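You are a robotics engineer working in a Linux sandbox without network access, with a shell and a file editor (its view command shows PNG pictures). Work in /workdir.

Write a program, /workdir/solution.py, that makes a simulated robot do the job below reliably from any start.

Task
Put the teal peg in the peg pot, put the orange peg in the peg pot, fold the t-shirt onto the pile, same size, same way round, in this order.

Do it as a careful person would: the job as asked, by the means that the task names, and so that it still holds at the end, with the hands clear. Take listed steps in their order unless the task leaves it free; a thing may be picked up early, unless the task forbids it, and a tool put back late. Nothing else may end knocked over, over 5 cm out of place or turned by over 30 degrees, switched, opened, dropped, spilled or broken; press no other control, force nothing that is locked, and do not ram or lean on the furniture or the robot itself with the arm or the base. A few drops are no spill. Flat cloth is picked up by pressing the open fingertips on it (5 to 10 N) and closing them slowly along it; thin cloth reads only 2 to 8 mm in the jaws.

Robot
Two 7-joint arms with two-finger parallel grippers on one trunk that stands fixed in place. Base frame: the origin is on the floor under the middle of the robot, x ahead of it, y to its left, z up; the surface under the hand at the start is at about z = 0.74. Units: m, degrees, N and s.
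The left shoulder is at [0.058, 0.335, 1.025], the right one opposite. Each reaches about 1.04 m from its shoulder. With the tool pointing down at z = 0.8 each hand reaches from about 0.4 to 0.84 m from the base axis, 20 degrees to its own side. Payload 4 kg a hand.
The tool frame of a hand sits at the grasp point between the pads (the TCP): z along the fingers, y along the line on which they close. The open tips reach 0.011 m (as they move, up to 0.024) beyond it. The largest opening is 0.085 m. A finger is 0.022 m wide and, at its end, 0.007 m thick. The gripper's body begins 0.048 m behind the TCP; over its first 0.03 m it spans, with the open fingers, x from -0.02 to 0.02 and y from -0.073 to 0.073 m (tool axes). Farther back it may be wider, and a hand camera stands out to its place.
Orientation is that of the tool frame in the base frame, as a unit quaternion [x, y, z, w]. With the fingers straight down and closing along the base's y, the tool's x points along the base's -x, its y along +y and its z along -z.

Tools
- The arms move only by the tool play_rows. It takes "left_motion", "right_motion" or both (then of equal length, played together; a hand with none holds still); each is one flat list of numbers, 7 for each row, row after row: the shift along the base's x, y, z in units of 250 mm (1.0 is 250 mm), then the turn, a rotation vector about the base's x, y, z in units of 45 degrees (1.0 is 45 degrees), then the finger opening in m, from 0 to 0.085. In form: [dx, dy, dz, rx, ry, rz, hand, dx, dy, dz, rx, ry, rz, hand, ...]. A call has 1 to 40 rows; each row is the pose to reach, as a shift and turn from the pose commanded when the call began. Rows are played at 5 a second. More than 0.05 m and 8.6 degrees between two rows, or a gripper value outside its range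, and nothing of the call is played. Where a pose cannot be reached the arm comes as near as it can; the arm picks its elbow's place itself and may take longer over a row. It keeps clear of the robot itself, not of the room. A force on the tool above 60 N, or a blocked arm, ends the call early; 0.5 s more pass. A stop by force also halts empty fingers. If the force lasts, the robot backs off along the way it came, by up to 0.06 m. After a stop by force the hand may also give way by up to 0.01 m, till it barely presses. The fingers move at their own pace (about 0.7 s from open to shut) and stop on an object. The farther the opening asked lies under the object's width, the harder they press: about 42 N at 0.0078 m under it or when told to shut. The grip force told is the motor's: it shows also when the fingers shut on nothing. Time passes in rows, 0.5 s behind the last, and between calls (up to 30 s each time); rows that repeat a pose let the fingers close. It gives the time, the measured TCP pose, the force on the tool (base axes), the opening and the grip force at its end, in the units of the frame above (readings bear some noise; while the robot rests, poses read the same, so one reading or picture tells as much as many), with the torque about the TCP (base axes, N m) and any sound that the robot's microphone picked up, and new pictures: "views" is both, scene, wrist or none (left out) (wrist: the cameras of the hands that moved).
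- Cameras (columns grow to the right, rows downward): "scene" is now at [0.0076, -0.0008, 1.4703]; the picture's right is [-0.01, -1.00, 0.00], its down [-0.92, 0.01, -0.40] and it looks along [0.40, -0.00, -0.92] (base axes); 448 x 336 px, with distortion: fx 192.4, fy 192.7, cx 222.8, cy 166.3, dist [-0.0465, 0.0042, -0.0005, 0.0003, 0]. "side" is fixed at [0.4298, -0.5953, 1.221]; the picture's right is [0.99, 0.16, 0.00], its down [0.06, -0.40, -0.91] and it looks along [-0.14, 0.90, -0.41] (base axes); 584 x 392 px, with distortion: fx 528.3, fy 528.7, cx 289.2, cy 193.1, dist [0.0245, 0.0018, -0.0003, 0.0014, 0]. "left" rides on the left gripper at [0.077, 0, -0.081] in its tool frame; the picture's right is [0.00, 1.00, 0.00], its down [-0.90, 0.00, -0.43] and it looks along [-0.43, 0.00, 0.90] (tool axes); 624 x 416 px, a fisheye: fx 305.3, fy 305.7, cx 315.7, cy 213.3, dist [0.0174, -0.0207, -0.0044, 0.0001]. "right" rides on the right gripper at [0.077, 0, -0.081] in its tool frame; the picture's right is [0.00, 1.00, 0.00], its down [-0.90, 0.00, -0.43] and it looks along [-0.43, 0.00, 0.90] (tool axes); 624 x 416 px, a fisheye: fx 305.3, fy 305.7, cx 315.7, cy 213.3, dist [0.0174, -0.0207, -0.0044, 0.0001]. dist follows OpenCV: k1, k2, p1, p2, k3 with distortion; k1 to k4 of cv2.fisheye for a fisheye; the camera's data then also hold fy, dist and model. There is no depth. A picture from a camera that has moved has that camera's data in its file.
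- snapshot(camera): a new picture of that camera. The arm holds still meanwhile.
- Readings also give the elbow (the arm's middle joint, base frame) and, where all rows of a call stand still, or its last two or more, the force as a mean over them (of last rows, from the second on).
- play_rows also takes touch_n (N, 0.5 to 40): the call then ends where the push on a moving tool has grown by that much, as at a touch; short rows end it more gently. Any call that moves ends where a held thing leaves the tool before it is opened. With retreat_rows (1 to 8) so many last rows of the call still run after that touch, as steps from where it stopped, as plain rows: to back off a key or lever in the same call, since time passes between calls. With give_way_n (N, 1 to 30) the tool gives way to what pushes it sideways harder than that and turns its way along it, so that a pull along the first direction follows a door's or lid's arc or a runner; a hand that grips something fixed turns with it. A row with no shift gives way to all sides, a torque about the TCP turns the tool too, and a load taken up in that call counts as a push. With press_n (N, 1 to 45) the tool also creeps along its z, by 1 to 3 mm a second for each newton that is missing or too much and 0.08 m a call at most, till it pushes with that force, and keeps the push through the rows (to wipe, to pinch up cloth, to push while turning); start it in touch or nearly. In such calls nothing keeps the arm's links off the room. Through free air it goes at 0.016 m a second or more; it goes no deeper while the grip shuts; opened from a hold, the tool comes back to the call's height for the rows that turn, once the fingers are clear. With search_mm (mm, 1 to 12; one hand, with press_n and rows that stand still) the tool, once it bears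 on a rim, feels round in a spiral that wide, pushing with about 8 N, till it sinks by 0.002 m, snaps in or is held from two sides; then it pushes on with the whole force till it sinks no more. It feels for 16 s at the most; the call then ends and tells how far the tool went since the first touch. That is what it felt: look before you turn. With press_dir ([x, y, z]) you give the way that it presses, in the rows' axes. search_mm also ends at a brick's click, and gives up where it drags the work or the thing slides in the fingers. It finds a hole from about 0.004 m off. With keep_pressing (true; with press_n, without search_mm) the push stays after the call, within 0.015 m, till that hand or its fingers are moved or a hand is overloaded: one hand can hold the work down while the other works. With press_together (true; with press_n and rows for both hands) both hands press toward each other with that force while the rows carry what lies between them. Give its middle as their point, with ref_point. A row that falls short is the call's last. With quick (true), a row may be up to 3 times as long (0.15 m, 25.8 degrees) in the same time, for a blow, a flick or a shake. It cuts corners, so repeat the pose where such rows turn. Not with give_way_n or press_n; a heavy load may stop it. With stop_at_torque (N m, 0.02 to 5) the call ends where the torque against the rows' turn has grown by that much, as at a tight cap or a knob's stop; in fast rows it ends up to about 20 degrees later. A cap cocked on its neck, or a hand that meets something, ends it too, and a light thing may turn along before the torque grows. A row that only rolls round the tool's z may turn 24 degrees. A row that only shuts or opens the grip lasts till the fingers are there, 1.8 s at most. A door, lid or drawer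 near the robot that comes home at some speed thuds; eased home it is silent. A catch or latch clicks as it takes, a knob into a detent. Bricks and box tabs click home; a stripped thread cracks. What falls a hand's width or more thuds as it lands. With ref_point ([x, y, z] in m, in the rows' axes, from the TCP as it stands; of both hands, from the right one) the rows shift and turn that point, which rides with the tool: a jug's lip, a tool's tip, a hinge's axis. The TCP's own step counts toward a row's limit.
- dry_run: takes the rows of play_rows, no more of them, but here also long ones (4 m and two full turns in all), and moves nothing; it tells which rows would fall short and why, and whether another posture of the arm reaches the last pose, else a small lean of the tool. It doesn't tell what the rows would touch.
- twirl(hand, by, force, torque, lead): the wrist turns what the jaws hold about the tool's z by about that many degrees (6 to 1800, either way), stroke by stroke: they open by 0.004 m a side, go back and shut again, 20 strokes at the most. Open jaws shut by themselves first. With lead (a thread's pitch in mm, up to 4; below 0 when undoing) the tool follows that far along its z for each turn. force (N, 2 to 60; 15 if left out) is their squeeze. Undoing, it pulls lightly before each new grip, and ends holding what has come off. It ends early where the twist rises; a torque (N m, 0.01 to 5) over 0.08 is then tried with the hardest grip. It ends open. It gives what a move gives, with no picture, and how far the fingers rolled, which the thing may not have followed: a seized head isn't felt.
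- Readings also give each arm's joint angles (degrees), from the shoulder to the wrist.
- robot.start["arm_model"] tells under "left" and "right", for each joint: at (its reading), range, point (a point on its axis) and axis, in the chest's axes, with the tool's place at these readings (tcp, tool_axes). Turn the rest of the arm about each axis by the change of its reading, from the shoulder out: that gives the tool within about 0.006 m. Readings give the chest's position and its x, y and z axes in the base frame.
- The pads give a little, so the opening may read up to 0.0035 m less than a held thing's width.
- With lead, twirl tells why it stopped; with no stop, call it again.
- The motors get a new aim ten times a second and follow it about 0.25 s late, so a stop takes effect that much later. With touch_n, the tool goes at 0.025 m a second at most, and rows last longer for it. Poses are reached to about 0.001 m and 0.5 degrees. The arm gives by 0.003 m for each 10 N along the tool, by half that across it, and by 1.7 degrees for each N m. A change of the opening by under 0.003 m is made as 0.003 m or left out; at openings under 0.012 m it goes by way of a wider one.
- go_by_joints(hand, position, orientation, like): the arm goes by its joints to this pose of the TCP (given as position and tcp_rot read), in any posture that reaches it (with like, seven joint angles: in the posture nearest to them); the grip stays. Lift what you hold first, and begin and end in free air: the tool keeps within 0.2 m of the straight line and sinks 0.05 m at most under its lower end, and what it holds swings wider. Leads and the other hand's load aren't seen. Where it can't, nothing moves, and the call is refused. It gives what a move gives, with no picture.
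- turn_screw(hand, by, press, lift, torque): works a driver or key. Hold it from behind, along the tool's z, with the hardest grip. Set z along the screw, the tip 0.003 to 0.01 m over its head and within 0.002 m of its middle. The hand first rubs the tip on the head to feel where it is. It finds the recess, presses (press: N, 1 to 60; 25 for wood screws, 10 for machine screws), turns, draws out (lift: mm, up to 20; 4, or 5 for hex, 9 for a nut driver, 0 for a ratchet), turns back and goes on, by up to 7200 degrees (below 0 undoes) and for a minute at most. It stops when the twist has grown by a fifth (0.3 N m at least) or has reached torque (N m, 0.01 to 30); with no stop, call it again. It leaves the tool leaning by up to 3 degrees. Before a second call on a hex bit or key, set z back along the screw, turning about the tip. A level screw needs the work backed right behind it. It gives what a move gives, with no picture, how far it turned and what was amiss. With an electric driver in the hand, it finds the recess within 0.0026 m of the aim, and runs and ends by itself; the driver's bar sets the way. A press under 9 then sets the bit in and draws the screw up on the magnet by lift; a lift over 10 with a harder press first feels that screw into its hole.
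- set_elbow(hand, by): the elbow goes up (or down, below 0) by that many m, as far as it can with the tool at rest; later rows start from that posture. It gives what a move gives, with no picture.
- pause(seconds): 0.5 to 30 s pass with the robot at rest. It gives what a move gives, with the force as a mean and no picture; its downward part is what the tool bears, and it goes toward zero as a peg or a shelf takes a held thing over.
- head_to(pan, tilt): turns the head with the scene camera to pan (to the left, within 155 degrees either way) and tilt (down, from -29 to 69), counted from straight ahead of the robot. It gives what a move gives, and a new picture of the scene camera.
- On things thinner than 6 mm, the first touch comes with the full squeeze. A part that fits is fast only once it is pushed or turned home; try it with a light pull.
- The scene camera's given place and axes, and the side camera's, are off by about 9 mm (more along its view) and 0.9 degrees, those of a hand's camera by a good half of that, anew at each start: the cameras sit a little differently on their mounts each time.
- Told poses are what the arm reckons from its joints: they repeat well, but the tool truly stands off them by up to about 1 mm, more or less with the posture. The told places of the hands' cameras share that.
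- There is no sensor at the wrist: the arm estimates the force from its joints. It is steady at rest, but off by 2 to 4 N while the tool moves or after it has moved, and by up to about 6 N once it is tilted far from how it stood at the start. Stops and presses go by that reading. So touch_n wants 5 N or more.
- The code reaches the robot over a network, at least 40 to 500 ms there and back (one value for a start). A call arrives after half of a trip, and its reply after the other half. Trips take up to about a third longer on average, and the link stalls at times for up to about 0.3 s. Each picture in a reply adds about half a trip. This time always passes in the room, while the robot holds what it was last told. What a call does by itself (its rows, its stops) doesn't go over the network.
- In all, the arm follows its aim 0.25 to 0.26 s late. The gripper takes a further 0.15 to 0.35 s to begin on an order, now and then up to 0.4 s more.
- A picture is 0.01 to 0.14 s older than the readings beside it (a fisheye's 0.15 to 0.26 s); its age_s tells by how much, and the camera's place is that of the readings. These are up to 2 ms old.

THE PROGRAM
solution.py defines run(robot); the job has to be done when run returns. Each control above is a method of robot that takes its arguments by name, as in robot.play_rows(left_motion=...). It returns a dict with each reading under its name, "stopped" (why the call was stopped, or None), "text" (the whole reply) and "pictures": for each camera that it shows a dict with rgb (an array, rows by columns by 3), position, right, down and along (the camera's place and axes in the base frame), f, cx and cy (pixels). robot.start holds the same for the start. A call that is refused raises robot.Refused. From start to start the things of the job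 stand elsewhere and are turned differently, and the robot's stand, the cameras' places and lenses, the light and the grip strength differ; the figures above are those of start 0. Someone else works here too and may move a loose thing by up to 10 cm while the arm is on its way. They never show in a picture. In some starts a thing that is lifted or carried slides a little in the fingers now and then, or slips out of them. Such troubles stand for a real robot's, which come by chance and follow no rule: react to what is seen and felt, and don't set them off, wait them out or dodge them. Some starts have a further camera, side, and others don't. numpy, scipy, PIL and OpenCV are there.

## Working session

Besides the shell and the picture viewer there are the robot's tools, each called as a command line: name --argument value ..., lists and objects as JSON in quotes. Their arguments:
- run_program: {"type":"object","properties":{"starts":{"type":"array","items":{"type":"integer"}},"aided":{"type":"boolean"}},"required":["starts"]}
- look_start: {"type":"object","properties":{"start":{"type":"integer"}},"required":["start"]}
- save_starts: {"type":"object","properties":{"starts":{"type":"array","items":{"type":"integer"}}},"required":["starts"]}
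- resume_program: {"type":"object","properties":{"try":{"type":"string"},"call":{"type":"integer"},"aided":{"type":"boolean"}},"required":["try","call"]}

Start 0 reads:
time_s: 0.0
left_position: [0.4612, 0.2866, 1.0685]
left_tcp_rot: [0.0, 1.0, 0.003, 0.001]
left_wrist_force: [0.0, 0.0, 0.0]
left_ft_torque: [0.0, 0.0, 0.0]
left_gripper_width: 0.0852
left_grasp_force: 0.1
left_joint angles: [-26.2, 17.8, -44.5, 86.5, 12.9, 80.8, 161.1]
left_elbow: [0.1689, 0.3909, 1.4269]
right_position: [0.4531, -0.0774, 1.0945]
right_tcp_rot: [0.0, 1.0, 0.0, 0.0]
right_wrist_force: [0.0, 0.0, 0.0]
right_ft_torque: [0.0, 0.0, 0.0]
right_gripper_width: 0.0852
right_grasp_force: 0.1
right_joint angles: [21.3, 22.5, -18.0, 70.5, 6.8, 88.0, 141.7]
right_elbow: [0.2109, -0.2771, 1.4139]
chest position: [-0.0, -0.0001, 1.0246]
chest axes: [[1.0, 0.0, 0.0], [0.0, 1.0, 0.0], [0.0, 0.0, 1.0]]
head pan, tilt: [-0.7, 66.7]
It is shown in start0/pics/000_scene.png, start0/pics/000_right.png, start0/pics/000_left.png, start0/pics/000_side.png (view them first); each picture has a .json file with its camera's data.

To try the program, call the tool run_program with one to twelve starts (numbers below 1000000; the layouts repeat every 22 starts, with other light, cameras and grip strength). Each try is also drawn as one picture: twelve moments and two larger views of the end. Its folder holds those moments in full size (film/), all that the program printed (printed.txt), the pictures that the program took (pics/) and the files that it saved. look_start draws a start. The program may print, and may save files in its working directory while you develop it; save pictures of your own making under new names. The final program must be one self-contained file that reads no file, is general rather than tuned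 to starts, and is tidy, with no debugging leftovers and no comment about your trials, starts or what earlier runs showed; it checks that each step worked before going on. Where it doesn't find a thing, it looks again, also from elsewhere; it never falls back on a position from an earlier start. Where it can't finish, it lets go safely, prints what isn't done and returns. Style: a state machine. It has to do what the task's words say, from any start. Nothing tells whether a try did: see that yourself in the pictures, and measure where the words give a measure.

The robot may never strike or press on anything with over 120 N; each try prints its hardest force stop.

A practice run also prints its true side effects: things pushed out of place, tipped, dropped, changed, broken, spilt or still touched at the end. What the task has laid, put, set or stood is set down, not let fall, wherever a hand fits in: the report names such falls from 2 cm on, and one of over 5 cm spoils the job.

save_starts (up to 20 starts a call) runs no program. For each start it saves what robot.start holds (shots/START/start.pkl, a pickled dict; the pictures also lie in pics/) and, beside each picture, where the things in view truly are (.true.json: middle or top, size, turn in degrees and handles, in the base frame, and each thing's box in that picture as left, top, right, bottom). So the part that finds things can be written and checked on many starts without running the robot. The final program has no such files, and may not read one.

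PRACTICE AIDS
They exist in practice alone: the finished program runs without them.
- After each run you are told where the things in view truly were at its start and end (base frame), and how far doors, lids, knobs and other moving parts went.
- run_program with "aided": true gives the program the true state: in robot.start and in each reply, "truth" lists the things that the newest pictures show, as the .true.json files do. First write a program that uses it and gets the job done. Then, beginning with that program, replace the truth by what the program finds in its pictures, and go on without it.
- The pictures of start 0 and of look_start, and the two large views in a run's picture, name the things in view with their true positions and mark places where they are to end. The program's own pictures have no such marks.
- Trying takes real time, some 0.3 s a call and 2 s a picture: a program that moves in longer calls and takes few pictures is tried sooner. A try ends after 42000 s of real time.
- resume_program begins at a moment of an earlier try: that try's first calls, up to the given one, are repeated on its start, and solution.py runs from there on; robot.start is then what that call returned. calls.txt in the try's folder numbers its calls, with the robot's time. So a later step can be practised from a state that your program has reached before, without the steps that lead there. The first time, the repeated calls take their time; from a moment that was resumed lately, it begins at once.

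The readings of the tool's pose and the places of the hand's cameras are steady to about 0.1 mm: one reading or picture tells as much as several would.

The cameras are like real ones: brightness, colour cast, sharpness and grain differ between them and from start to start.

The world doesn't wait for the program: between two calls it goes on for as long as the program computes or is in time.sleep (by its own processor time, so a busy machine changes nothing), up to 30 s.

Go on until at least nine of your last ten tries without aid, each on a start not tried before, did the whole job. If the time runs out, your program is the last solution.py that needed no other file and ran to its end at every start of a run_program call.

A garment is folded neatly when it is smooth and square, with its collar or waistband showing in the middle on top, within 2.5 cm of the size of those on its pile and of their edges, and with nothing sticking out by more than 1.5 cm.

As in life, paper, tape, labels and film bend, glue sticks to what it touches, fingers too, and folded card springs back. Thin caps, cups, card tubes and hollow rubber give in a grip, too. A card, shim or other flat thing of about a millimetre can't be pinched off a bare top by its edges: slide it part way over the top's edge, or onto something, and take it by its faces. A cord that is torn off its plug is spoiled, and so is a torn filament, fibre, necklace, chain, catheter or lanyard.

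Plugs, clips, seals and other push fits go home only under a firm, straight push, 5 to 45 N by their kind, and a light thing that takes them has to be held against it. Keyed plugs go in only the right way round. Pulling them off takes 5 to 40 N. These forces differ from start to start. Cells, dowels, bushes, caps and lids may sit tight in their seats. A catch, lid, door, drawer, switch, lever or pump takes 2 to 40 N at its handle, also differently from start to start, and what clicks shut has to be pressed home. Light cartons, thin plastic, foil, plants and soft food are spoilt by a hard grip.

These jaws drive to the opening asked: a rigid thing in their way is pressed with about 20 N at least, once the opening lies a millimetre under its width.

```bash
cd /workdir; ls -laR . | head -50; cat start0/pics/*.json; nproc; free -g; python3 -c "import numpy, scipy, cv2, PIL; print(numpy.__version__, scipy.__version__, cv2.__version__, PIL.__version__)"; python3 --version; pip list 2>/dev/null
```

```text
.:
total 16
drwxr-xr-x  4 agent agent 4096 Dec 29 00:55 .
drwxr-xr-x 22 root  root  4096 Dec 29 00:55 ..
drwxr-xr-x  2 agent agent 4096 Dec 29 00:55 pics
drwxr-xr-x  3 agent agent 4096 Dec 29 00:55 start0

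./pics:
total 8
drwxr-xr-x 2 agent agent 4096 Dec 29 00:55 .
drwxr-xr-x 4 agent agent 4096 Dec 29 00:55 ..

./start0:
total 12
drwxr-xr-x 3 agent agent 4096 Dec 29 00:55 .
drwxr-xr-x 4 agent agent 4096 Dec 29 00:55 ..
drwxr-xr-x 2 agent agent 4096 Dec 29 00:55 pics

./start0/pics:
total 1248
drwxr-xr-x 2 agent agent   4096 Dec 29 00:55 .
drwxr-xr-x 3 agent agent   4096 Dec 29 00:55 ..
-rw-r--r-- 1 agent agent    272 Jan  1  1970 000_left.json
-rw-r--r-- 1 agent agent 335039 Jan  1  1970 000_left.png
-rw-r--r-- 1 agent agent    273 Jan  1  1970 000_right.json
-rw-r--r-- 1 agent agent 382678 Jan  1  1970 000_right.png
-rw-r--r-- 1 agent agent    279 Jan  1  1970 000_scene.json
-rw-r--r-- 1 agent agent 189146 Jan  1  1970 000_scene.png
-rw-r--r-- 1 agent agent    275 Jan  1  1970 000_side.json
-rw-r--r-- 1 agent agent 336124 Jan  1  1970 000_side.png
{"position": [0.3841, 0.2859, 1.1507], "right": [0.0003, 1.0, 0.0054], "down": [0.9013, -0.0025, 0.4333], "along": [0.4333, 0.0047, -0.9013], "f": 305.3, "cx": 315.7, "cy": 213.3, "fy": 305.7, "dist": [0.0174, -0.0207, -0.0044, 0.0001], "model": "fisheye", "age_s": 0.185}{"position": [0.376, -0.0777, 1.1757], "right": [0.0004, 1.0, 0.0001], "down": [0.9023, -0.0004, 0.4312], "along": [0.4312, -0.0001, -0.9023], "f": 305.3, "cx": 315.7, "cy": 213.3, "fy": 305.7, "dist": [0.0174, -0.0207, -0.0044, 0.0001], "model": "fisheye", "age_s": 0.223}{"position": [0.0076, -0.0008, 1.4703], "right": [-0.0121, -0.9999, 0.0], "down": [-0.9185, 0.0111, -0.3952], "along": [0.3952, -0.0048, -0.9186], "f": 192.4, "cx": 222.8, "cy": 166.3, "fy": 192.7, "dist": [-0.0465, 0.0042, -0.0005, 0.0003, 0], "model": "radial", "age_s": 0.041}{"position": [0.4298, -0.5953, 1.221], "right": [0.9879, 0.1551, 0.0], "down": [0.0632, -0.4028, -0.9131], "along": [-0.1416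, 0.9021, -0.4077], "f": 528.3, "cx": 289.2, "cy": 193.1, "fy": 528.7, "dist": [0.0245, 0.0018, -0.0003, 0.0014, 0], "model": "radial", "age_s": 0.062}2
               total        used        free      shared  buff/cache   available
Mem:               3           0           3           0           0           3
Swap:              0           0           0
2.3.5 1.16.1 4.12.0 12.3.0
Python 3.13.15
```

View /workdir/start0/pics/000_scene.png

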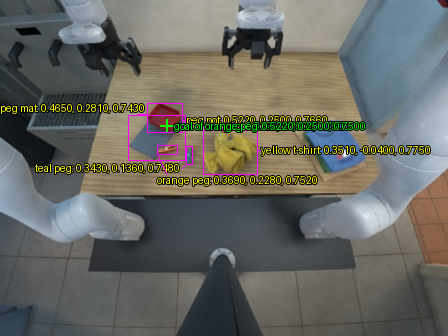

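View /workdir/start0/pics/000_side.png

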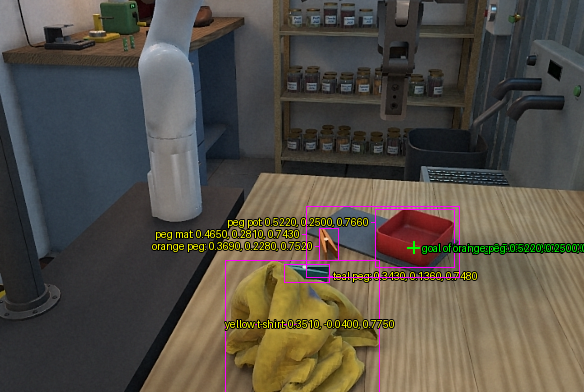

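View /workdir/start0/pics/000_left.png

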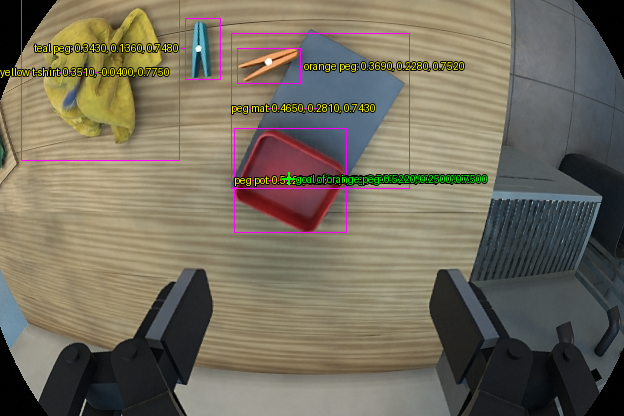

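View /workdir/start0/pics/000_right.png

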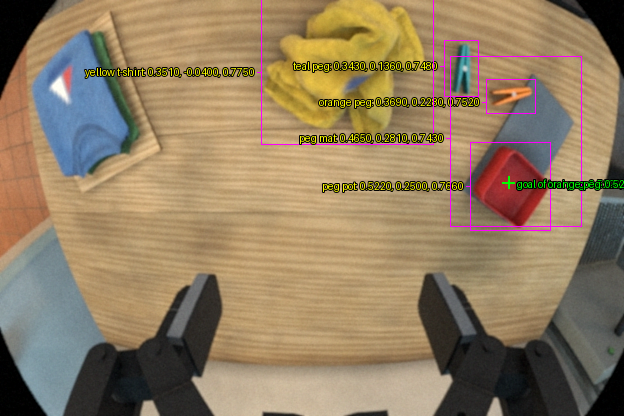

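save_starts --starts '[0,1,2,3,4,5,6,7,8,9,10,11,12,13,14,15,16,17,18,19]'

```text
shots/0: start.pkl, pics/000_scene.true.json, pics/000_right.true.json, pics/000_left.true.json, pics/000_side.true.json
shots/1: start.pkl, pics/000_scene.true.json, pics/000_right.true.json, pics/000_left.true.json, pics/000_side.true.json
shots/2: start.pkl, pics/000_scene.true.json, pics/000_right.true.json, pics/000_left.true.json, pics/000_side.true.json
shots/3: start.pkl, pics/000_scene.true.json, pics/000_right.true.json, pics/000_left.true.json, pics/000_side.true.json
shots/4: start.pkl, pics/000_scene.true.json, pics/000_right.true.json, pics/000_left.true.json, pics/000_side.true.json
shots/5: start.pkl, pics/000_scene.true.json, pics/000_right.true.json, pics/000_left.true.json, pics/000_side.true.json
shots/6: start.pkl, pics/000_scene.true.json, pics/000_right.true.json, pics/000_left.true.json, pics/000_side.true.json
shots/7: start.pkl, pics/000_scene.true.json, pics/000_right.true.json, pics/000_left.true.json, pics/000_side.true.json
shots/8: start.pkl, pics/000_scene.true.json, pics/000_right.true.json, pics/000_left.true.json, pics/000_side.true.json
shots/9: start.pkl, pics/000_scene.true.json, pics/000_right.true.json, pics/000_left.true.json, pics/000_side.true.json
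shots/10: start.pkl, pics/000_scene.true.json, pics/000_right.true.json, pics/000_left.true.json, pics/000_side.true.json
shots/11: start.pkl, pics/000_scene.true.json, pics/000_right.true.json, pics/000_left.true.json, pics/000_side.true.json
shots/12: start.pkl, pics/000_scene.true.json, pics/000_right.true.json, pics/000_left.true.json, pics/000_side.true.json
shots/13: start.pkl, pics/000_scene.true.json, pics/000_right.true.json, pics/000_left.true.json, pics/000_side.true.json
shots/14: start.pkl, pics/000_scene.true.json, pics/000_right.true.json, pics/000_left.true.json, pics/000_side.true.json
shots/15: start.pkl, pics/000_scene.true.json, pics/000_right.true.json, pics/000_left.true.json, pics/000_side.true.json
shots/16: start.pkl, pics/000_scene.true.json, pics/000_right.true.json, pics/000_left.true.json, pics/000_side.true.json
shots/17: start.pkl, pics/000_scene.true.json, pics/000_right.true.json, pics/000_left.true.json, pics/000_side.true.json
shots/18: start.pkl, pics/000_scene.true.json, pics/000_right.true.json, pics/000_left.true.json, pics/000_side.true.json
shots/19: start.pkl, pics/000_scene.true.json, pics/000_right.true.json, pics/000_left.true.json, pics/000_side.true.json
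```

look_start --start 1

```text
time_s: 0.0
left_position: [0.4418, 0.3172, 1.1053]
left_tcp_rot: [-0.001, 1.0, 0.0, 0.001]
left_wrist_force: [0.0, 0.0, 0.0]
left_ft_torque: [0.0, 0.0, 0.0]
left_gripper_width: 0.0852
left_grasp_force: 0.1
left_joint angles: [126.9, -40.9, 75.7, 86.8, 40.4, 101.7, 134.3]
left_elbow: [0.2311, 0.541, 1.3469]
right_position: [0.5201, -0.1579, 1.0276]
right_tcp_rot: [0.0, 1.0, 0.0, 0.0]
right_wrist_force: [0.0, 0.0, 0.0]
right_ft_torque: [0.0, 0.0, 0.0]
right_gripper_width: 0.0852
right_grasp_force: 0.1
right_joint angles: [-1.9, 30.8, -38.4, 75.3, 18.8, 80.2, 144.4]
right_elbow: [0.272, -0.344, 1.388]
chest position: [0.0001, 0.0001, 1.0247]
chest axes: [[1.0, 0.0, 0.0], [0.0, 1.0, 0.0], [0.0, 0.0, 1.0]]
head pan, tilt: [18.5, 61.3]
pictures: runs/002_start1/pics/000_scene.png, runs/002_start1/pics/000_right.png, runs/002_start1/pics/000_left.png, runs/002_start1/pics/000_side.png
```

```bash
cd /workdir; ls; ls runs/* shots/0 shots/0/pics; for c in scene left right side; do cat shots/0/pics/000_$c.true.json; echo; done; python3 -c "
import pickle
d=pickle.load(open('shots/0/start.pkl','rb'))
for k,v in d.items():
    if k=='pictures': print(k,{c:{a:(b if a!='rgb' else b.shape) for a,b in p.items()} for c,p in v.items()})
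    else: print(k,v)
"
```

```text
pics
runs
shots
start0
runs/002_start1:
pics

shots/0:
pics
start.pkl

shots/0/pics:
000_left.json
000_left.png
000_left.true.json
000_right.json
000_right.png
000_right.true.json
000_scene.json
000_scene.png
000_scene.true.json
000_side.json
000_side.png
000_side.true.json
{"time_s": 0.0, "things": [{"name": "teal peg", "centre": [0.343, 0.136, 0.748], "size": [0.076, 0.022, 0.017], "yaw": -1.0, "tilt": 0, "foot_top_z": [0.74, 0.757], "box": [186, 146, 192, 164]}, {"name": "peg pot", "top": [0.522, 0.25, 0.75], "size": [0.11, 0.09], "yaw": -118.0}, {"name": "orange peg", "centre": [0.369, 0.228, 0.752], "size": [0.076, 0.022, 0.017], "yaw": -71.0, "tilt": 6, "foot_top_z": [0.74, 0.764], "box": [157, 145, 177, 154]}, {"name": "yellow t-shirt", "centre": [0.351, -0.04, 0.775], "corners": [[0.262, -0.049, 0.742], [0.388, -0.15, 0.751], [0.461, -0.008, 0.741], [0.331, 0.073, 0.742]], "top_z": 0.858, "own_corners": [[0.305, -0.037, 0.743], [0.344, -0.051, 0.741], [0.383, -0.119, 0.741], [0.351, 0.065, 0.741]], "lies_open": 0.21, "neck": [0.406, -0.036, 0.746], "box": [203, 130, 257, 174]}, {"name": "peg pot", "centre": [0.522, 0.25, 0.766], "size": [0.12, 0.1, 0.04], "yaw": -118.0, "tilt": 0, "foot_top_z": [0.746, 0.786], "box": [147, 103, 182, 132]}, {"name": "peg mat", "centre": [0.465, 0.281, 0.743], "size": [0.14, 0.24, 0.006], "yaw": -118.0, "tilt": 0, "foot_top_z": [0.74, 0.746], "box": [128, 115, 185, 160]}]}
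{"time_s": 0.0, "things": [{"name": "teal peg", "centre": [0.343, 0.136, 0.748], "size": [0.076, 0.022, 0.017], "yaw": -1.0, "tilt": 0, "foot_top_z": [0.74, 0.757], "box": [185, 18, 220, 79]}, {"name": "peg pot", "top": [0.522, 0.25, 0.75], "size": [0.11, 0.09], "yaw": -118.0}, {"name": "orange peg", "centre": [0.369, 0.228, 0.752], "size": [0.076, 0.022, 0.017], "yaw": -71.0, "tilt": 6, "foot_top_z": [0.74, 0.764], "box": [237, 48, 300, 83]}, {"name": "yellow t-shirt", "centre": [0.351, -0.04, 0.775], "corners": [[0.262, -0.049, 0.742], [0.388, -0.15, 0.751], [0.461, -0.008, 0.741], [0.331, 0.073, 0.742]], "top_z": 0.858, "own_corners": [[0.305, -0.037, 0.743], [0.344, -0.051, 0.741], [0.383, -0.119, 0.741], [0.351, 0.065, 0.741]], "lies_open": 0.21, "neck": [0.406, -0.036, 0.746], "box": [21, -13, 179, 160]}, {"name": "peg pot", "centre": [0.522, 0.25, 0.766], "size": [0.12, 0.1, 0.04], "yaw": -118.0, "tilt": 0, "foot_top_z": [0.746, 0.786], "box": [234, 128, 346, 232]}, {"name": "peg mat", "centre": [0.465, 0.281, 0.743], "size": [0.14, 0.24, 0.006], "yaw": -118.0, "tilt": 0, "foot_top_z": [0.74, 0.746], "box": [231, 33, 409, 188]}]}
{"time_s": 0.0, "things": [{"name": "teal peg", "centre": [0.343, 0.136, 0.748], "size": [0.076, 0.022, 0.017], "yaw": -1.0, "tilt": 0, "foot_top_z": [0.74, 0.757], "box": [444, 40, 478, 96]}, {"name": "peg pot", "top": [0.522, 0.25, 0.75], "size": [0.11, 0.09], "yaw": -118.0}, {"name": "orange peg", "centre": [0.369, 0.228, 0.752], "size": [0.076, 0.022, 0.017], "yaw": -71.0, "tilt": 6, "foot_top_z": [0.74, 0.764], "box": [486, 79, 535, 113]}, {"name": "yellow t-shirt", "centre": [0.351, -0.04, 0.775], "corners": [[0.262, -0.049, 0.742], [0.388, -0.15, 0.751], [0.461, -0.008, 0.741], [0.331, 0.073, 0.742]], "top_z": 0.858, "own_corners":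 [[0.305, -0.037, 0.743], [0.344, -0.051, 0.741], [0.383, -0.119, 0.741], [0.351, 0.065, 0.741]], "lies_open": 0.21, "neck": [0.406, -0.036, 0.746], "box": [261, -4, 433, 144]}, {"name": "peg pot", "centre": [0.522, 0.25, 0.766], "size": [0.12, 0.1, 0.04], "yaw": -118.0, "tilt": 0, "foot_top_z": [0.746, 0.786], "box": [470, 142, 550, 230]}, {"name": "peg mat", "centre": [0.465, 0.281, 0.743], "size": [0.14, 0.24, 0.006], "yaw": -118.0, "tilt": 0, "foot_top_z": [0.74, 0.746], "box": [450, 56, 581, 226]}]}
{"time_s": 0.0, "things": [{"name": "teal peg", "centre": [0.343, 0.136, 0.748], "size": [0.076, 0.022, 0.017], "yaw": -1.0, "tilt": 0, "foot_top_z": [0.74, 0.757], "box": [284, 264, 329, 282]}, {"name": "peg pot", "top": [0.522, 0.25, 0.75], "size": [0.11, 0.09], "yaw": -118.0}, {"name": "orange peg", "centre": [0.369, 0.228, 0.752], "size": [0.076, 0.022, 0.017], "yaw": -71.0, "tilt": 6, "foot_top_z": [0.74, 0.764], "box": [319, 228, 338, 260]}, {"name": "yellow t-shirt", "centre": [0.351, -0.04, 0.775], "corners": [[0.262, -0.049, 0.742], [0.388, -0.15, 0.751], [0.461, -0.008, 0.741], [0.331, 0.073, 0.742]], "top_z": 0.858, "own_corners": [[0.305, -0.037, 0.743], [0.344, -0.051, 0.741], [0.383, -0.119, 0.741], [0.351, 0.065, 0.741]], "lies_open": 0.21, "neck": [0.406, -0.036, 0.746], "box": [225, 260, 379, 394]}, {"name": "peg pot", "centre": [0.522, 0.25, 0.766], "size": [0.12, 0.1, 0.04], "yaw": -118.0, "tilt": 0, "foot_top_z": [0.746, 0.786], "box": [375, 209, 454, 267]}, {"name": "peg mat", "centre": [0.465, 0.281, 0.743], "size": [0.14, 0.24, 0.006], "yaw": -118.0, "tilt": 0, "foot_top_z": [0.74, 0.746], "box": [306, 206, 459, 277]}]}
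stopped None
text time_s: 0.0
left_position: [0.4612, 0.2866, 1.0685]
left_tcp_rot: [0.0, 1.0, 0.003, 0.001]
left_wrist_force: [0.0, 0.0, 0.0]
left_ft_torque: [0.0, 0.0, 0.0]
left_gripper_width: 0.0852
left_grasp_force: 0.1
left_joint angles: [-26.2, 17.8, -44.5, 86.5, 12.9, 80.8, 161.1]
left_elbow: [0.1689, 0.3909, 1.4269]
right_position: [0.4531, -0.0774, 1.0945]
right_tcp_rot: [0.0, 1.0, 0.0, 0.0]
right_wrist_force: [0.0, 0.0, 0.0]
right_ft_torque: [0.0, 0.0, 0.0]
right_gripper_width: 0.0852
right_grasp_force: 0.1
right_joint angles: [21.3, 22.5, -18.0, 70.5, 6.8, 88.0, 141.7]
right_elbow: [0.2109, -0.2771, 1.4139]
chest position: [-0.0, -0.0001, 1.0246]
chest axes: [[1.0, 0.0, 0.0], [0.0, 1.0, 0.0], [0.0, 0.0, 1.0]]
head pan, tilt: [-0.7, 66.7]
time_s 0.0
left_position [0.4612, 0.2866, 1.0685]
left_tcp_rot [0.0, 1.0, 0.003, 0.001]
left_wrist_force [0.0, 0.0, 0.0]
left_ft_torque [0.0, 0.0, 0.0]
left_gripper_width 0.0852
left_grasp_force 0.1
left_joint angles [-26.2, 17.8, -44.5, 86.5, 12.9, 80.8, 161.1]
left_elbow [0.1689, 0.3909, 1.4269]
right_position [0.4531, -0.0774, 1.0945]
right_tcp_rot [0.0, 1.0, 0.0, 0.0]
right_wrist_force [0.0, 0.0, 0.0]
right_ft_torque [0.0, 0.0, 0.0]
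right_gripper_width 0.0852
right_grasp_force 0.1
right_joint angles [21.3, 22.5, -18.0, 70.5, 6.8, 88.0, 141.7]
right_elbow [0.2109, -0.2771, 1.4139]
chest position [-0.0, -0.0001, 1.0246]
chest axes [[1.0, 0.0, 0.0], [0.0, 1.0, 0.0], [0.0, 0.0, 1.0]]
head pan, tilt [-0.7, 66.7]
pictures {'scene': {'position': array([ 7.6000e-03, -8.0000e-04,  1.4703e+00]), 'right': array([-0.0121, -0.9999,  0.    ]), 'down': array([-0.9185,  0.0111, -0.3952]), 'along': array([ 0.3952, -0.0048, -0.9186]), 'f': 192.4, 'cx': 222.8, 'cy': 166.3, 'fy': 192.7, 'dist': array([-0.0465,  0.0042, -0.0005,  0.0003,  0.    ]), 'model': 'radial', 'age_s': 0.041, 'rgb': (336, 448, 3)}, 'right': {'position': array([ 0.376 , -0.0777,  1.1757]), 'right': array([4.e-04, 1.e+00, 1.e-04]), 'down': array([ 9.023e-01, -4.000e-04,  4.312e-01]), 'along': array([ 4.312e-01, -1.000e-04, -9.023e-01]), 'f': 305.3, 'cx': 315.7, 'cy': 213.3, 'fy': 305.7, 'dist': array([ 0.0174, -0.0207, -0.0044,  0.0001]), 'model': 'fisheye', 'age_s': 0.223, 'rgb': (416, 624, 3)}, 'left': {'position': array([0.3841, 0.2859, 1.1507]), 'right': array([3.0e-04, 1.0e+00, 5.4e-03]), 'down': array([ 0.9013, -0.0025,  0.4333]), 'along': array([ 0.4333,  0.0047, -0.9013]), 'f': 305.3, 'cx': 315.7, 'cy': 213.3, 'fy': 305.7, 'dist': array([ 0.0174, -0.0207, -0.0044,  0.0001]), 'model': 'fisheye', 'age_s': 0.185, 'rgb': (416, 624, 3)}, 'side': {'position': array([ 0.4298, -0.5953,  1.221 ]), 'right': array([0.9879, 0.1551, 0.    ]), 'down': array([ 0.0632, -0.4028, -0.9131]), 'along': array([-0.1416,  0.9021, -0.4077]), 'f': 528.3, 'cx': 289.2, 'cy': 193.1, 'fy': 528.7, 'dist': array([ 0.0245,  0.0018, -0.0003,  0.0014,  0.    ]), 'model': 'radial', 'age_s': 0.062, 'rgb': (392, 584, 3)}}
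arm_model {'left': {'at': [-26.22, 17.83, -44.46, 86.46, 12.89, 80.81, 161.11], 'range': [[-175.0, 175.0], [-126.0, 126.0], [-175.0, 175.0], [2.0, 145.0], [-175.0, 175.0], [-117.0, 117.0], [-175.0, 175.0]], 'point': [[0.06, 0.33, -0.1284], [0.0576, 0.3348, 0.0], [0.1126, 0.369, 0.2003], [0.1686, 0.3915, 0.4019], [0.3615, 0.319, 0.3701], [0.4604, 0.2851, 0.3532], [0.4607, 0.2858, 0.1858]], 'axis': [[0.0, 0.0, -1.0], [-0.4419, 0.8971, 0.0], [0.2746, 0.1353, 0.952], [0.2828, 0.9349, -0.2144], [0.9342, -0.3191, -0.1593], [0.3241, 0.946, 0.006], [0.0023, 0.0055, -1.0]], 'slides': [False, False, False, False, False, False, False], 'tcp': [0.4611, 0.2866, 0.0437], 'tool_axes': [[-1.0, 0.0004, -0.0023], [0.0004, 1.0, 0.0055], [0.0023, 0.0055, -1.0]]}, 'right': {'at': [21.33, 22.53, -17.99, 70.48, 6.79, 87.98, 141.72], 'range': [[-175.0, 175.0], [-126.0, 126.0], [-175.0, 175.0], [2.0, 145.0], [-175.0, 175.0], [-117.0, 117.0], [-175.0, 175.0]], 'point': [[0.06, -0.33, -0.1284], [0.062, -0.335, 0.0], [0.1394, -0.3116, 0.1943], [0.2106, -0.2773, 0.3894], [0.3702, -0.1433, 0.3829], [0.4532, -0.0776, 0.3791], [0.4531, -0.0774, 0.2117]], 'axis': [[0.0, 0.0, 1.0], [-0.3638, 0.9315, 0.0], [-0.357, -0.1394, -0.9237], [-0.6117, 0.7822, 0.1183], [-0.7847, -0.6189, 0.035], [-0.6193, 0.7852, 0.0002], [-0.0001, -0.0003, 1.0]], 'slides': [False, False, False, False, False, False, False], 'tcp': [0.4532, -0.0774, 0.0696], 'tool_axes': [[-1.0, 0.0003, -0.0001], [0.0003, 1.0, 0.0003], [0.0001, 0.0003, -1.0]]}}
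```

save_starts --starts '[20,21,22,23,24,25,26,27,28,29,30,31,32,33,34,35,36,37,38,39]'

```text
shots/20: start.pkl, pics/000_scene.true.json, pics/000_right.true.json, pics/000_left.true.json, pics/000_side.true.json
shots/21: start.pkl, pics/000_scene.true.json, pics/000_right.true.json, pics/000_left.true.json, pics/000_side.true.json
shots/22: start.pkl, pics/000_scene.true.json, pics/000_right.true.json, pics/000_left.true.json, pics/000_side.true.json
shots/23: start.pkl, pics/000_scene.true.json, pics/000_right.true.json, pics/000_left.true.json, pics/000_side.true.json
shots/24: start.pkl, pics/000_scene.true.json, pics/000_right.true.json, pics/000_left.true.json, pics/000_side.true.json
shots/25: start.pkl, pics/000_scene.true.json, pics/000_right.true.json, pics/000_left.true.json, pics/000_side.true.json
shots/26: start.pkl, pics/000_scene.true.json, pics/000_right.true.json, pics/000_left.true.json, pics/000_side.true.json
shots/27: start.pkl, pics/000_scene.true.json, pics/000_right.true.json, pics/000_left.true.json, pics/000_side.true.json
shots/28: start.pkl, pics/000_scene.true.json, pics/000_right.true.json, pics/000_left.true.json, pics/000_side.true.json
shots/29: start.pkl, pics/000_scene.true.json, pics/000_right.true.json, pics/000_left.true.json, pics/000_side.true.json
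shots/30: start.pkl, pics/000_scene.true.json, pics/000_right.true.json, pics/000_left.true.json, pics/000_side.true.json
shots/31: start.pkl, pics/000_scene.true.json, pics/000_right.true.json, pics/000_left.true.json, pics/000_side.true.json
shots/32: start.pkl, pics/000_scene.true.json, pics/000_right.true.json, pics/000_left.true.json, pics/000_side.true.json
shots/33: start.pkl, pics/000_scene.true.json, pics/000_right.true.json, pics/000_left.true.json, pics/000_side.true.json
shots/34: start.pkl, pics/000_scene.true.json, pics/000_right.true.json, pics/000_left.true.json, pics/000_side.true.json
shots/35: start.pkl, pics/000_scene.true.json, pics/000_right.true.json, pics/000_left.true.json, pics/000_side.true.json
shots/36: start.pkl, pics/000_scene.true.json, pics/000_right.true.json, pics/000_left.true.json, pics/000_side.true.json
shots/37: start.pkl, pics/000_scene.true.json, pics/000_right.true.json, pics/000_left.true.json, pics/000_side.true.json
shots/38: start.pkl, pics/000_scene.true.json, pics/000_right.true.json, pics/000_left.true.json, pics/000_side.true.json
shots/39: start.pkl, pics/000_scene.true.json, pics/000_right.true.json, pics/000_left.true.json, pics/000_side.true.json
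```

```bash
cd /workdir; mkdir -p dev tmp; cat > dev/mont.py <<'E'
import sys, cv2, numpy as np
def mont(ims, cols, labels=None, w=None):
    out=[]
    for i,im in enumerate(ims):
        if isinstance(im,str): im=cv2.imread(im)
        if w: im=cv2.resize(im,(w,int(im.shape[0]*w/im.shape[1])),interpolation=cv2.INTER_AREA if w<im.shape[1] else cv2.INTER_CUBIC)
        im=im.copy()
        if labels: cv2.putText(im,str(labels[i]),(4,16),cv2.FONT_HERSHEY_SIMPLEX,0.55,(0,0,0),3);cv2.putText(im,str(labels[i]),(4,16),cv2.FONT_HERSHEY_SIMPLEX,0.55,(255,255,255),1)
        out.append(im)
    H=max(i.shape[0] for i in out);W=max(i.shape[1] for i in out)
    rows=(len(out)+cols-1)//cols
    M=np.zeros((rows*H,cols*W,3),np.uint8)
    for i,im in enumerate(out):
        M[i//cols*H:i//cols*H+im.shape[0],i%cols*W:i%cols*W+im.shape[1]]=im
    return M
if __name__=='__main__':
    o,cols,w=sys.argv[1],int(sys.argv[2]),int(sys.argv[3])
    fs=sys.argv[4:]
    cv2.imwrite(o,mont(fs,cols,['/'.join(f.split('/')[-3:]).replace('pics/','').replace('.png','') for f in fs],w or None))
E
python3 dev/mont.py tmp/m1.png 4 0 $(for i in $(seq 0 11); do echo shots/$i/pics/000_scene.png; done)
python3 dev/mont.py tmp/m2.png 4 0 $(for i in $(seq 12 23); do echo shots/$i/pics/000_scene.png; done)
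python3 - <<'E'
import json,pickle,os
for s in range(40):
    T={}
    for c in ['scene','left','right','side']:
        f=f'shots/{s}/pics/000_{c}.true.json'
        if os.path.exists(f):
            for t in json.load(open(f))['things']:
                T[(t['name'],'top' in t)]=t
    d=pickle.load(open(f'shots/{s}/start.pkl','rb'))
    print(s,list(d['pictures']),d['head pan, tilt'],d['chest position'],d['left_position'],d['right_position'])
    if s<23:
      for k,t in T.items():
        if k[1]: continue
        print('    ',t['name'],t.get('centre'),t.get('size'),t.get('yaw'),t.get('tilt'),t.get('foot_top_z'),t.get('lies_open'),t.get('top_z'))
E
```

```text
0 ['scene', 'right', 'left', 'side'] [-0.7, 66.7] [-0.0, -0.0001, 1.0246] [0.4612, 0.2866, 1.0685] [0.4531, -0.0774, 1.0945]
     teal peg [0.343, 0.136, 0.748] [0.076, 0.022, 0.017] -1.0 0 [0.74, 0.757] None None
     orange peg [0.369, 0.228, 0.752] [0.076, 0.022, 0.017] -71.0 6 [0.74, 0.764] None None
     yellow t-shirt [0.351, -0.04, 0.775] None None None None 0.21 0.858
     peg pot [0.522, 0.25, 0.766] [0.12, 0.1, 0.04] -118.0 0 [0.746, 0.786] None None
     peg mat [0.465, 0.281, 0.743] [0.14, 0.24, 0.006] -118.0 0 [0.74, 0.746] None None
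1 ['scene', 'right', 'left', 'side'] [18.5, 61.3] [0.0001, 0.0001, 1.0247] [0.4418, 0.3172, 1.1053] [0.5201, -0.1579, 1.0276]
     teal peg [0.398, 0.088, 0.753] [0.076, 0.022, 0.017] -152.0 7 [0.74, 0.767] None None
     orange peg [0.375, 0.255, 0.748] [0.076, 0.022, 0.017] 132.0 0 [0.74, 0.757] None None
     yellow t-shirt [0.469, -0.026, 0.775] None None None None 0.21 0.858
     peg pot [0.575, 0.172, 0.766] [0.12, 0.1, 0.04] -68.0 0 [0.746, 0.786] None None
     folded blue t-shirt [0.551, -0.474, 0.78] [0.189, 0.229, 0.021] -91.0 0 [0.77, 0.791] None None
     peg mat [0.515, 0.148, 0.743] [0.14, 0.24, 0.006] -68.0 0 [0.74, 0.746] None None
     folded green t-shirt [0.561, -0.472, 0.759] [0.189, 0.229, 0.021] -93.0 0 [0.747, 0.771] None None
     clothes board [0.556, -0.47, 0.744] [0.21, 0.26, 0.009] -92.0 0 [0.74, 0.749] None None
2 ['scene', 'right', 'left', 'side'] [-10.2, 58.3] [-0.0, -0.0, 1.025] [0.4952, 0.2241, 1.0647] [0.4413, -0.1303, 1.0417]
     teal peg [0.346, 0.082, 0.748] [0.076, 0.022, 0.017] 167.0 0 [0.74, 0.757] None None
     orange peg [0.478, 0.106, 0.754] [0.076, 0.022, 0.017] -52.0 0 [0.746, 0.763] None None
     yellow t-shirt [0.473, -0.146, 0.775] None None None None 0.2 0.858
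     peg mat [0.552, 0.159, 0.743] [0.14, 0.24, 0.006] -85.0 0 [0.74, 0.746] None None
     peg pot [0.616, 0.165, 0.766] [0.12, 0.1, 0.04] -85.0 0 [0.746, 0.786] None None
3 ['scene', 'right', 'left', 'side'] [-9.3, 64.3] [0.0, 0.0001, 1.0249] [0.5271, 0.1307, 1.0305] [0.4325, -0.3295, 1.113]
     teal peg [0.359, 0.001, 0.754] [0.076, 0.022, 0.017] 110.0 9 [0.74, 0.769] None None
     orange peg [0.418, 0.08, 0.754] [0.076, 0.022, 0.017] -91.0 0 [0.746, 0.763] None None
     yellow t-shirt [0.365, -0.263, 0.775] None None None None 0.2 0.858
     peg pot [0.52, 0.089, 0.766] [0.12, 0.1, 0.04] -85.0 0 [0.746, 0.786] None None
     peg mat [0.455, 0.083, 0.743] [0.14, 0.24, 0.006] -85.0 0 [0.74, 0.746] None None
     folded blue t-shirt [0.35, -0.618, 0.78] [0.189, 0.229, 0.021] -89.0 0 [0.77, 0.791] None None
4 ['scene', 'right', 'left', 'side'] [-19.2, 62.6] [-0.0001, -0.0002, 1.0248] [0.4948, 0.2234, 1.0227] [0.447, -0.1111, 1.0343]
     teal peg [0.415, 0.171, 0.753] [0.076, 0.022, 0.017] 37.0 8 [0.739, 0.766] None None
     orange peg [0.512, 0.181, 0.754] [0.076, 0.022, 0.017] -95.0 0 [0.746, 0.763] None None
     yellow t-shirt [0.531, -0.216, 0.775] None None None None 0.2 0.858
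     peg mat [0.549, 0.182, 0.743] [0.14, 0.24, 0.006] -89.0 0 [0.74, 0.746] None None
     peg pot [0.614, 0.183, 0.766] [0.12, 0.1, 0.04] -89.0 0 [0.746, 0.786] None None
5 ['scene', 'right', 'left', 'side'] [14.3, 56.0] [0.0002, 0.0, 1.0248] [0.4868, 0.395, 1.0208] [0.4551, -0.0672, 1.1058]
     teal peg [0.309, 0.285, 0.748] [0.076, 0.022, 0.017] -93.0 0 [0.74, 0.757] None None
     orange peg [0.424, 0.214, 0.754] [0.076, 0.022, 0.017] -83.0 0 [0.746, 0.763] None None
     yellow t-shirt [0.495, 0.035, 0.775] None None None None 0.2 0.858
     peg pot [0.547, 0.261, 0.766] [0.12, 0.1, 0.04] -101.0 0 [0.746, 0.786] None None
     peg mat [0.483, 0.274, 0.743] [0.14, 0.24, 0.006] -101.0 0 [0.74, 0.746] None None
6 ['scene', 'right', 'left', 'side'] [-1.1, 60.8] [-0.0001, 0.0, 1.0247] [0.4494, 0.3071, 1.1129] [0.3736, -0.0419, 1.0689]
     teal peg [0.403, 0.175, 0.754] [0.076, 0.022, 0.017] 16.0 0 [0.746, 0.763] None None
     orange peg [0.261, 0.206, 0.748] [0.076, 0.022, 0.017] 77.0 0 [0.74, 0.757] None None
     yellow t-shirt [0.442, -0.054, 0.775] None None None None 0.21 0.858
     peg pot [0.51, 0.222, 0.766] [0.12, 0.1, 0.04] -96.0 0 [0.746, 0.786] None None
     peg mat [0.445, 0.228, 0.743] [0.14, 0.24, 0.006] -96.0 0 [0.74, 0.746] None None
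7 ['scene', 'right', 'left', 'side'] [3.8, 57.5] [0.0001, 0.0, 1.0249] [0.4181, 0.1899, 1.1003] [0.4144, -0.1992, 1.1152]
     teal peg [0.393, 0.145, 0.752] [0.076, 0.022, 0.017] 154.0 6 [0.74, 0.765] None None
     orange peg [0.467, 0.083, 0.754] [0.076, 0.022, 0.017] -76.0 8 [0.74, 0.767] None None
     yellow t-shirt [0.451, -0.126, 0.775] None None None None 0.2 0.858
     peg mat [0.534, 0.163, 0.743] [0.14, 0.24, 0.006] -86.0 0 [0.74, 0.746] None None
     peg pot [0.599, 0.167, 0.766] [0.12, 0.1, 0.04] -86.0 0 [0.746, 0.786] None None
8 ['scene', 'right', 'left', 'side'] [6.6, 60.2] [-0.0001, -0.0001, 1.0249] [0.48, 0.2557, 1.0614] [0.5352, -0.0949, 1.024]
     teal peg [0.381, 0.177, 0.754] [0.076, 0.022, 0.017] -6.0 0 [0.746, 0.763] None None
     orange peg [0.443, 0.219, 0.754] [0.076, 0.022, 0.017] -86.0 0 [0.746, 0.763] None None
     yellow t-shirt [0.416, -0.095, 0.775] None None None None 0.21 0.858
     peg pot [0.544, 0.236, 0.766] [0.12, 0.1, 0.04] -80.0 0 [0.746, 0.786] None None
     peg mat [0.48, 0.225, 0.743] [0.14, 0.24, 0.006] -80.0 0 [0.74, 0.746] None None
9 ['scene', 'right', 'left', 'side'] [-6.3, 51.5] [-0.0001, 0.0001, 1.0248] [0.5042, 0.202, 1.0418] [0.4411, -0.1294, 1.0954]
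     teal peg [0.589, 0.119, 0.754] [0.076, 0.022, 0.017] -25.0 0 [0.746, 0.763] None None
     orange peg [0.456, 0.129, 0.748] [0.076, 0.022, 0.017] -166.0 0 [0.74, 0.757] None None
     yellow t-shirt [0.685, -0.176, 0.775] None None None None 0.21 0.858
     peg mat [0.653, 0.102, 0.743] [0.14, 0.24, 0.006] -87.0 0 [0.74, 0.746] None None
     peg pot [0.718, 0.106, 0.766] [0.12, 0.1, 0.04] -87.0 0 [0.746, 0.786] None None
10 ['scene', 'right', 'left', 'side'] [-7.8, 52.2] [0.0001, -0.0001, 1.0247] [0.4836, 0.2465, 1.0233] [0.444, -0.1186, 1.0619]
     teal peg [0.47, 0.166, 0.748] [0.076, 0.022, 0.017] -97.0 0 [0.74, 0.757] None None
     orange peg [0.6, 0.158, 0.754] [0.076, 0.022, 0.017] -3.0 0 [0.746, 0.763] None None
     yellow t-shirt [0.631, -0.176, 0.775] None None None None 0.21 0.858
     peg mat [0.658, 0.184, 0.743] [0.14, 0.24, 0.006] -93.0 0 [0.74, 0.746] None None
     peg pot [0.722, 0.18, 0.766] [0.12, 0.1, 0.04] -93.0 0 [0.746, 0.786] None None
11 ['scene', 'right', 'left', 'side'] [-9.4, 58.2] [-0.0, 0.0001, 1.0248] [0.5281, 0.128, 1.0073] [0.4077, -0.214, 1.0924]
     teal peg [0.318, -0.009, 0.748] [0.076, 0.022, 0.017] 2.0 0 [0.74, 0.757] None None
     orange peg [0.447, 0.032, 0.752] [0.076, 0.022, 0.017] -118.0 6 [0.74, 0.765] None None
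     yellow t-shirt [0.503, -0.225, 0.775] None None None None 0.21 0.858
     peg pot [0.572, 0.084, 0.766] [0.12, 0.1, 0.04] -110.0 0 [0.746, 0.786] None None
     peg mat [0.511, 0.106, 0.743] [0.14, 0.24, 0.006] -110.0 0 [0.74, 0.746] None None
12 ['scene', 'right', 'left', 'side'] [-4.1, 51.3] [-0.0, 0.0002, 1.0248] [0.5003, 0.2901, 1.0816] [0.4454, -0.1137, 1.0955]
     teal peg [0.521, 0.165, 0.751] [0.076, 0.022, 0.017] 37.0 18 [0.738, 0.764] None None
     orange peg [0.608, 0.12, 0.753] [0.076, 0.022, 0.017] 81.0 8 [0.74, 0.767] None None
     yellow t-shirt [0.653, -0.033, 0.775] None None None None 0.21 0.858
     peg mat [0.679, 0.18, 0.743] [0.14, 0.24, 0.006] -107.0 0 [0.74, 0.746] None None
     peg pot [0.741, 0.161, 0.766] [0.12, 0.1, 0.04] -107.0 0 [0.746, 0.786] None None
13 ['scene', 'right', 'left', 'side'] [-8.1, 56.0] [-0.0, -0.0001, 1.0246] [0.4637, 0.2835, 1.0837] [0.4364, -0.1442, 1.0719]
     teal peg [0.409, 0.132, 0.748] [0.076, 0.022, 0.017] -31.0 0 [0.74, 0.757] None None
     orange peg [0.559, 0.107, 0.754] [0.076, 0.022, 0.017] 95.0 9 [0.739, 0.768] None None
     yellow t-shirt [0.539, -0.116, 0.775] None None None None 0.21 0.858
     peg mat [0.627, 0.162, 0.743] [0.14, 0.24, 0.006] -113.0 0 [0.74, 0.746] None None
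     peg pot [0.687, 0.137, 0.766] [0.12, 0.1, 0.04] -113.0 0 [0.746, 0.786] None None
14 ['scene', 'right', 'left', 'side'] [27.7, 47.5] [-0.0, -0.0, 1.0247] [0.484, 0.5761, 1.0515] [0.3764, 0.0093, 1.0175]
     teal peg [0.43, 0.447, 0.753] [0.076, 0.022, 0.017] 78.0 10 [0.739, 0.767] None None
     orange peg [0.506, 0.477, 0.754] [0.076, 0.022, 0.017] 118.0 0 [0.746, 0.763] None None
     yellow t-shirt [0.724, 0.354, 0.775] None None None None 0.2 0.858
     peg mat [0.522, 0.543, 0.743] [0.14, 0.24, 0.006] -58.0 0 [0.74, 0.746] None None
     peg pot [0.586, 0.529, 0.766] [0.12, 0.1, 0.04] 120.0 0 [0.746, 0.786] None None
15 ['scene', 'right', 'left', 'side'] [-19.3, 40.2] [0.0, -0.0001, 1.0246] [0.498, 0.2193, 1.0133] [0.481, -0.2528, 1.0613]
     teal peg [0.536, -0.003, 0.752] [0.076, 0.022, 0.017] 127.0 6 [0.739, 0.765] None None
     orange peg [0.557, 0.093, 0.754] [0.076, 0.022, 0.017] -91.0 0 [0.746, 0.763] None None
     yellow t-shirt [0.609, -0.232, 0.775] None None None None 0.21 0.858
     peg mat [0.594, 0.096, 0.743] [0.14, 0.24, 0.006] -85.0 0 [0.74, 0.746] None None
     peg pot [0.654, 0.086, 0.766] [0.12, 0.1, 0.04] -100.0 0 [0.746, 0.786] None None
16 ['scene', 'right', 'left', 'side'] [5.2, 53.9] [-0.0001, 0.0001, 1.0248] [0.4969, 0.2207, 1.0321] [0.4422, -0.1272, 1.0762]
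     teal peg [0.513, 0.11, 0.754] [0.076, 0.022, 0.017] -179.0 0 [0.746, 0.763] None None
     orange peg [0.508, 0.267, 0.748] [0.076, 0.022, 0.017] 13.0 0 [0.74, 0.757] None None
     yellow t-shirt [0.505, -0.068, 0.775] None None None None 0.2 0.858
     peg mat [0.629, 0.141, 0.743] [0.14, 0.24, 0.006] -86.0 0 [0.74, 0.746] None None
     peg pot [0.682, 0.12, 0.766] [0.12, 0.1, 0.04] -79.0 0 [0.746, 0.786] None None
17 ['scene', 'right', 'left', 'side'] [-6.0, 50.7] [0.0002, -0.0001, 1.025] [0.4304, 0.1621, 1.0829] [0.4152, -0.1977, 1.1026]
     teal peg [0.53, 0.059, 0.752] [0.076, 0.022, 0.017] -96.0 5 [0.74, 0.764] None None
     orange peg [0.623, 0.146, 0.754] [0.076, 0.022, 0.017] 54.0 0 [0.746, 0.763] None None
     yellow t-shirt [0.582, -0.125, 0.775] None None None None 0.21 0.858
     peg mat [0.646, 0.129, 0.743] [0.14, 0.24, 0.006] -103.0 0 [0.74, 0.746] None None
     peg pot [0.71, 0.115, 0.766] [0.12, 0.1, 0.04] -103.0 0 [0.746, 0.786] None None
18 ['scene', 'right', 'left', 'side'] [-6.1, 60.2] [-0.0001, -0.0, 1.0247] [0.4916, 0.2327, 1.0407] [0.4331, -0.1546, 1.0812]
     teal peg [0.412, 0.047, 0.751] [0.076, 0.022, 0.017] 37.0 19 [0.738, 0.764] None None
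     orange peg [0.474, 0.104, 0.754] [0.076, 0.022, 0.017] -25.0 0 [0.746, 0.763] None None
     yellow t-shirt [0.477, -0.161, 0.775] None None None None 0.21 0.858
     peg mat [0.474, 0.132, 0.743] [0.14, 0.24, 0.006] -106.0 0 [0.74, 0.746] None None
     peg pot [0.307, 0.103, 0.764] [0.12, 0.1, 0.04] 166.0 4 [0.74, 0.788] None None
19 ['scene', 'right', 'left', 'side'] [4.7, 63.3] [-0.0002, -0.0001, 1.0248] [0.46, 0.2899, 1.08] [0.4341, -0.1519, 1.1157]
     teal peg [0.416, 0.131, 0.753] [0.076, 0.022, 0.017] 41.0 11 [0.739, 0.768] None None
     orange peg [0.311, 0.135, 0.748] [0.076, 0.022, 0.017] -32.0 0 [0.74, 0.757] None None
     yellow t-shirt [0.455, -0.217, 0.775] None None None None 0.2 0.858
     peg mat [0.526, 0.212, 0.743] [0.14, 0.24, 0.006] -88.0 0 [0.74, 0.746] None None
     peg pot [0.587, 0.196, 0.766] [0.12, 0.1, 0.04] 88.0 0 [0.746, 0.786] None None
20 ['scene', 'right', 'left', 'side'] [2.8, 55.7] [-0.0001, -0.0001, 1.0248] [0.4689, 0.275, 1.0757] [0.4974, -0.2177, 1.011]
     teal peg [0.593, 0.146, 0.754] [0.076, 0.022, 0.017] 137.0 0 [0.746, 0.763] None None
     orange peg [0.455, 0.146, 0.748] [0.076, 0.022, 0.017] -58.0 0 [0.74, 0.757] None None
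     yellow t-shirt [0.626, -0.208, 0.775] None None None None 0.2 0.858
     peg mat [0.662, 0.191, 0.743] [0.14, 0.24, 0.006] -106.0 0 [0.74, 0.746] None None
     peg pot [0.725, 0.173, 0.766] [0.12, 0.1, 0.04] -106.0 0 [0.746, 0.786] None None
     folded blue t-shirt [0.698, -0.53, 0.78] [0.189, 0.229, 0.021] -106.0 0 [0.77, 0.791] None None
     folded green t-shirt [0.708, -0.529, 0.759] [0.189, 0.229, 0.021] -109.0 0 [0.747, 0.771] None None
21 ['scene', 'right', 'left', 'side'] [20.8, 47.5] [-0.0, -0.0002, 1.0246] [0.3931, 0.4894, 1.1166] [0.3741, 0.0387, 1.0737]
     teal peg [0.519, 0.437, 0.748] [0.076, 0.022, 0.017] -60.0 0 [0.74, 0.757] None None
     orange peg [0.624, 0.519, 0.753] [0.076, 0.022, 0.017] -47.0 8 [0.74, 0.767] None None
     yellow t-shirt [0.648, 0.234, 0.775] None None None None 0.2 0.858
     folded blue t-shirt [0.563, -0.138, 0.78] [0.189, 0.229, 0.021] -61.0 0 [0.77, 0.791] None None
     folded green t-shirt [0.569, -0.133, 0.759] [0.189, 0.229, 0.021] -64.0 0 [0.747, 0.771] None None
     clothes board [0.565, -0.131, 0.744] [0.21, 0.26, 0.009] -62.0 0 [0.74, 0.749] None None
22 ['scene', 'right', 'left', 'side'] [12.1, 61.9] [0.0001, 0.0001, 1.0248] [0.4561, 0.2946, 1.0858] [0.3745, -0.0301, 1.0175]
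     teal peg [0.343, 0.136, 0.748] [0.076, 0.022, 0.017] -1.0 0 [0.74, 0.757] None None
     orange peg [0.369, 0.228, 0.752] [0.076, 0.022, 0.017] -71.0 6 [0.74, 0.764] None None
     yellow t-shirt [0.351, -0.04, 0.775] None None None None 0.21 0.858
     peg pot [0.522, 0.25, 0.766] [0.12, 0.1, 0.04] -118.0 0 [0.746, 0.786] None None
     peg mat [0.465, 0.281, 0.743] [0.14, 0.24, 0.006] -118.0 0 [0.74, 0.746] None None
23 ['scene', 'right', 'left', 'side'] [15.6, 59.2] [0.0002, -0.0001, 1.0249] [0.4918, 0.3406, 1.0707] [0.4415, -0.128, 1.0608]
24 ['scene', 'right', 'left', 'side'] [-9.6, 61.2] [0.0, -0.0, 1.0249] [0.5058, 0.1997, 1.049] [0.4405, -0.1305, 1.1124]
25 ['scene', 'right', 'left', 'side'] [-20.3, 68.8] [0.0, 0.0001, 1.0247] [0.5377, 0.0801, 1.0257] [0.4836, -0.2477, 1.0469]
26 ['scene', 'right', 'left', 'side'] [-10.6, 55.6] [-0.0002, -0.0002, 1.0249] [0.4885, 0.2393, 1.0644] [0.4483, -0.1034, 1.0671]
27 ['scene', 'right', 'left', 'side'] [14.4, 56.2] [-0.0, -0.0, 1.0249] [0.4987, 0.4108, 1.0798] [0.3768, -0.0095, 1.112]
28 ['scene', 'right', 'left', 'side'] [1.0, 61.3] [0.0001, 0.0001, 1.0248] [0.4876, 0.394, 1.0821] [0.5197, -0.1574, 1.0289]
29 ['scene', 'right', 'left', 'side'] [-7.7, 57.6] [0.0001, -0.0002, 1.025] [0.4702, 0.2737, 1.0859] [0.504, -0.203, 1.0218]
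30 ['scene', 'right', 'left', 'side'] [14.2, 64.0] [0.0001, 0.0, 1.0247] [0.4494, 0.306, 1.0933] [0.4505, -0.0923, 1.0514]
31 ['scene', 'right', 'left', 'side'] [-1.9, 51.2] [0.0001, -0.0002, 1.025] [0.4318, 0.1565, 1.0899] [0.5171, -0.1666, 1.0231]
32 ['scene', 'right', 'left', 'side'] [0.9, 51.4] [0.0001, -0.0001, 1.0248] [0.425, 0.1766, 1.0746] [0.5155, -0.1726, 1.01]
33 ['scene', 'right', 'left', 'side'] [-22.4, 55.6] [0.0002, 0.0, 1.0247] [0.4517, 0.0854, 1.1031] [0.4366, -0.3233, 1.1073]
34 ['scene', 'right', 'left', 'side'] [7.3, 49.8] [0.0003, -0.0, 1.0249] [0.4264, 0.1718, 1.0795] [0.4391, -0.1357, 1.1041]
35 ['scene', 'right', 'left', 'side'] [5.3, 55.5] [-0.0001, 0.0, 1.0247] [0.4201, 0.1869, 1.0941] [0.4405, -0.1326, 1.0935]
36 ['scene', 'right', 'left', 'side'] [34.8, 54.9] [-0.0001, -0.0, 1.0249] [0.3729, 0.5445, 1.0139] [0.372, 0.0561, 1.0551]
37 ['scene', 'right', 'left', 'side'] [-10.2, 50.1] [0.0001, 0.0, 1.0246] [0.4434, 0.1213, 1.082] [0.4118, -0.2047, 1.0774]
38 ['scene', 'right', 'left', 'side'] [10.2, 54.9] [-0.0001, 0.0001, 1.0247] [0.4821, 0.2508, 1.0095] [0.4502, -0.092, 1.1075]
39 ['scene', 'right', 'left', 'side'] [6.5, 47.4] [-0.0001, -0.0001, 1.0249] [0.4763, 0.261, 1.0204] [0.4148, -0.1971, 1.1089]
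```

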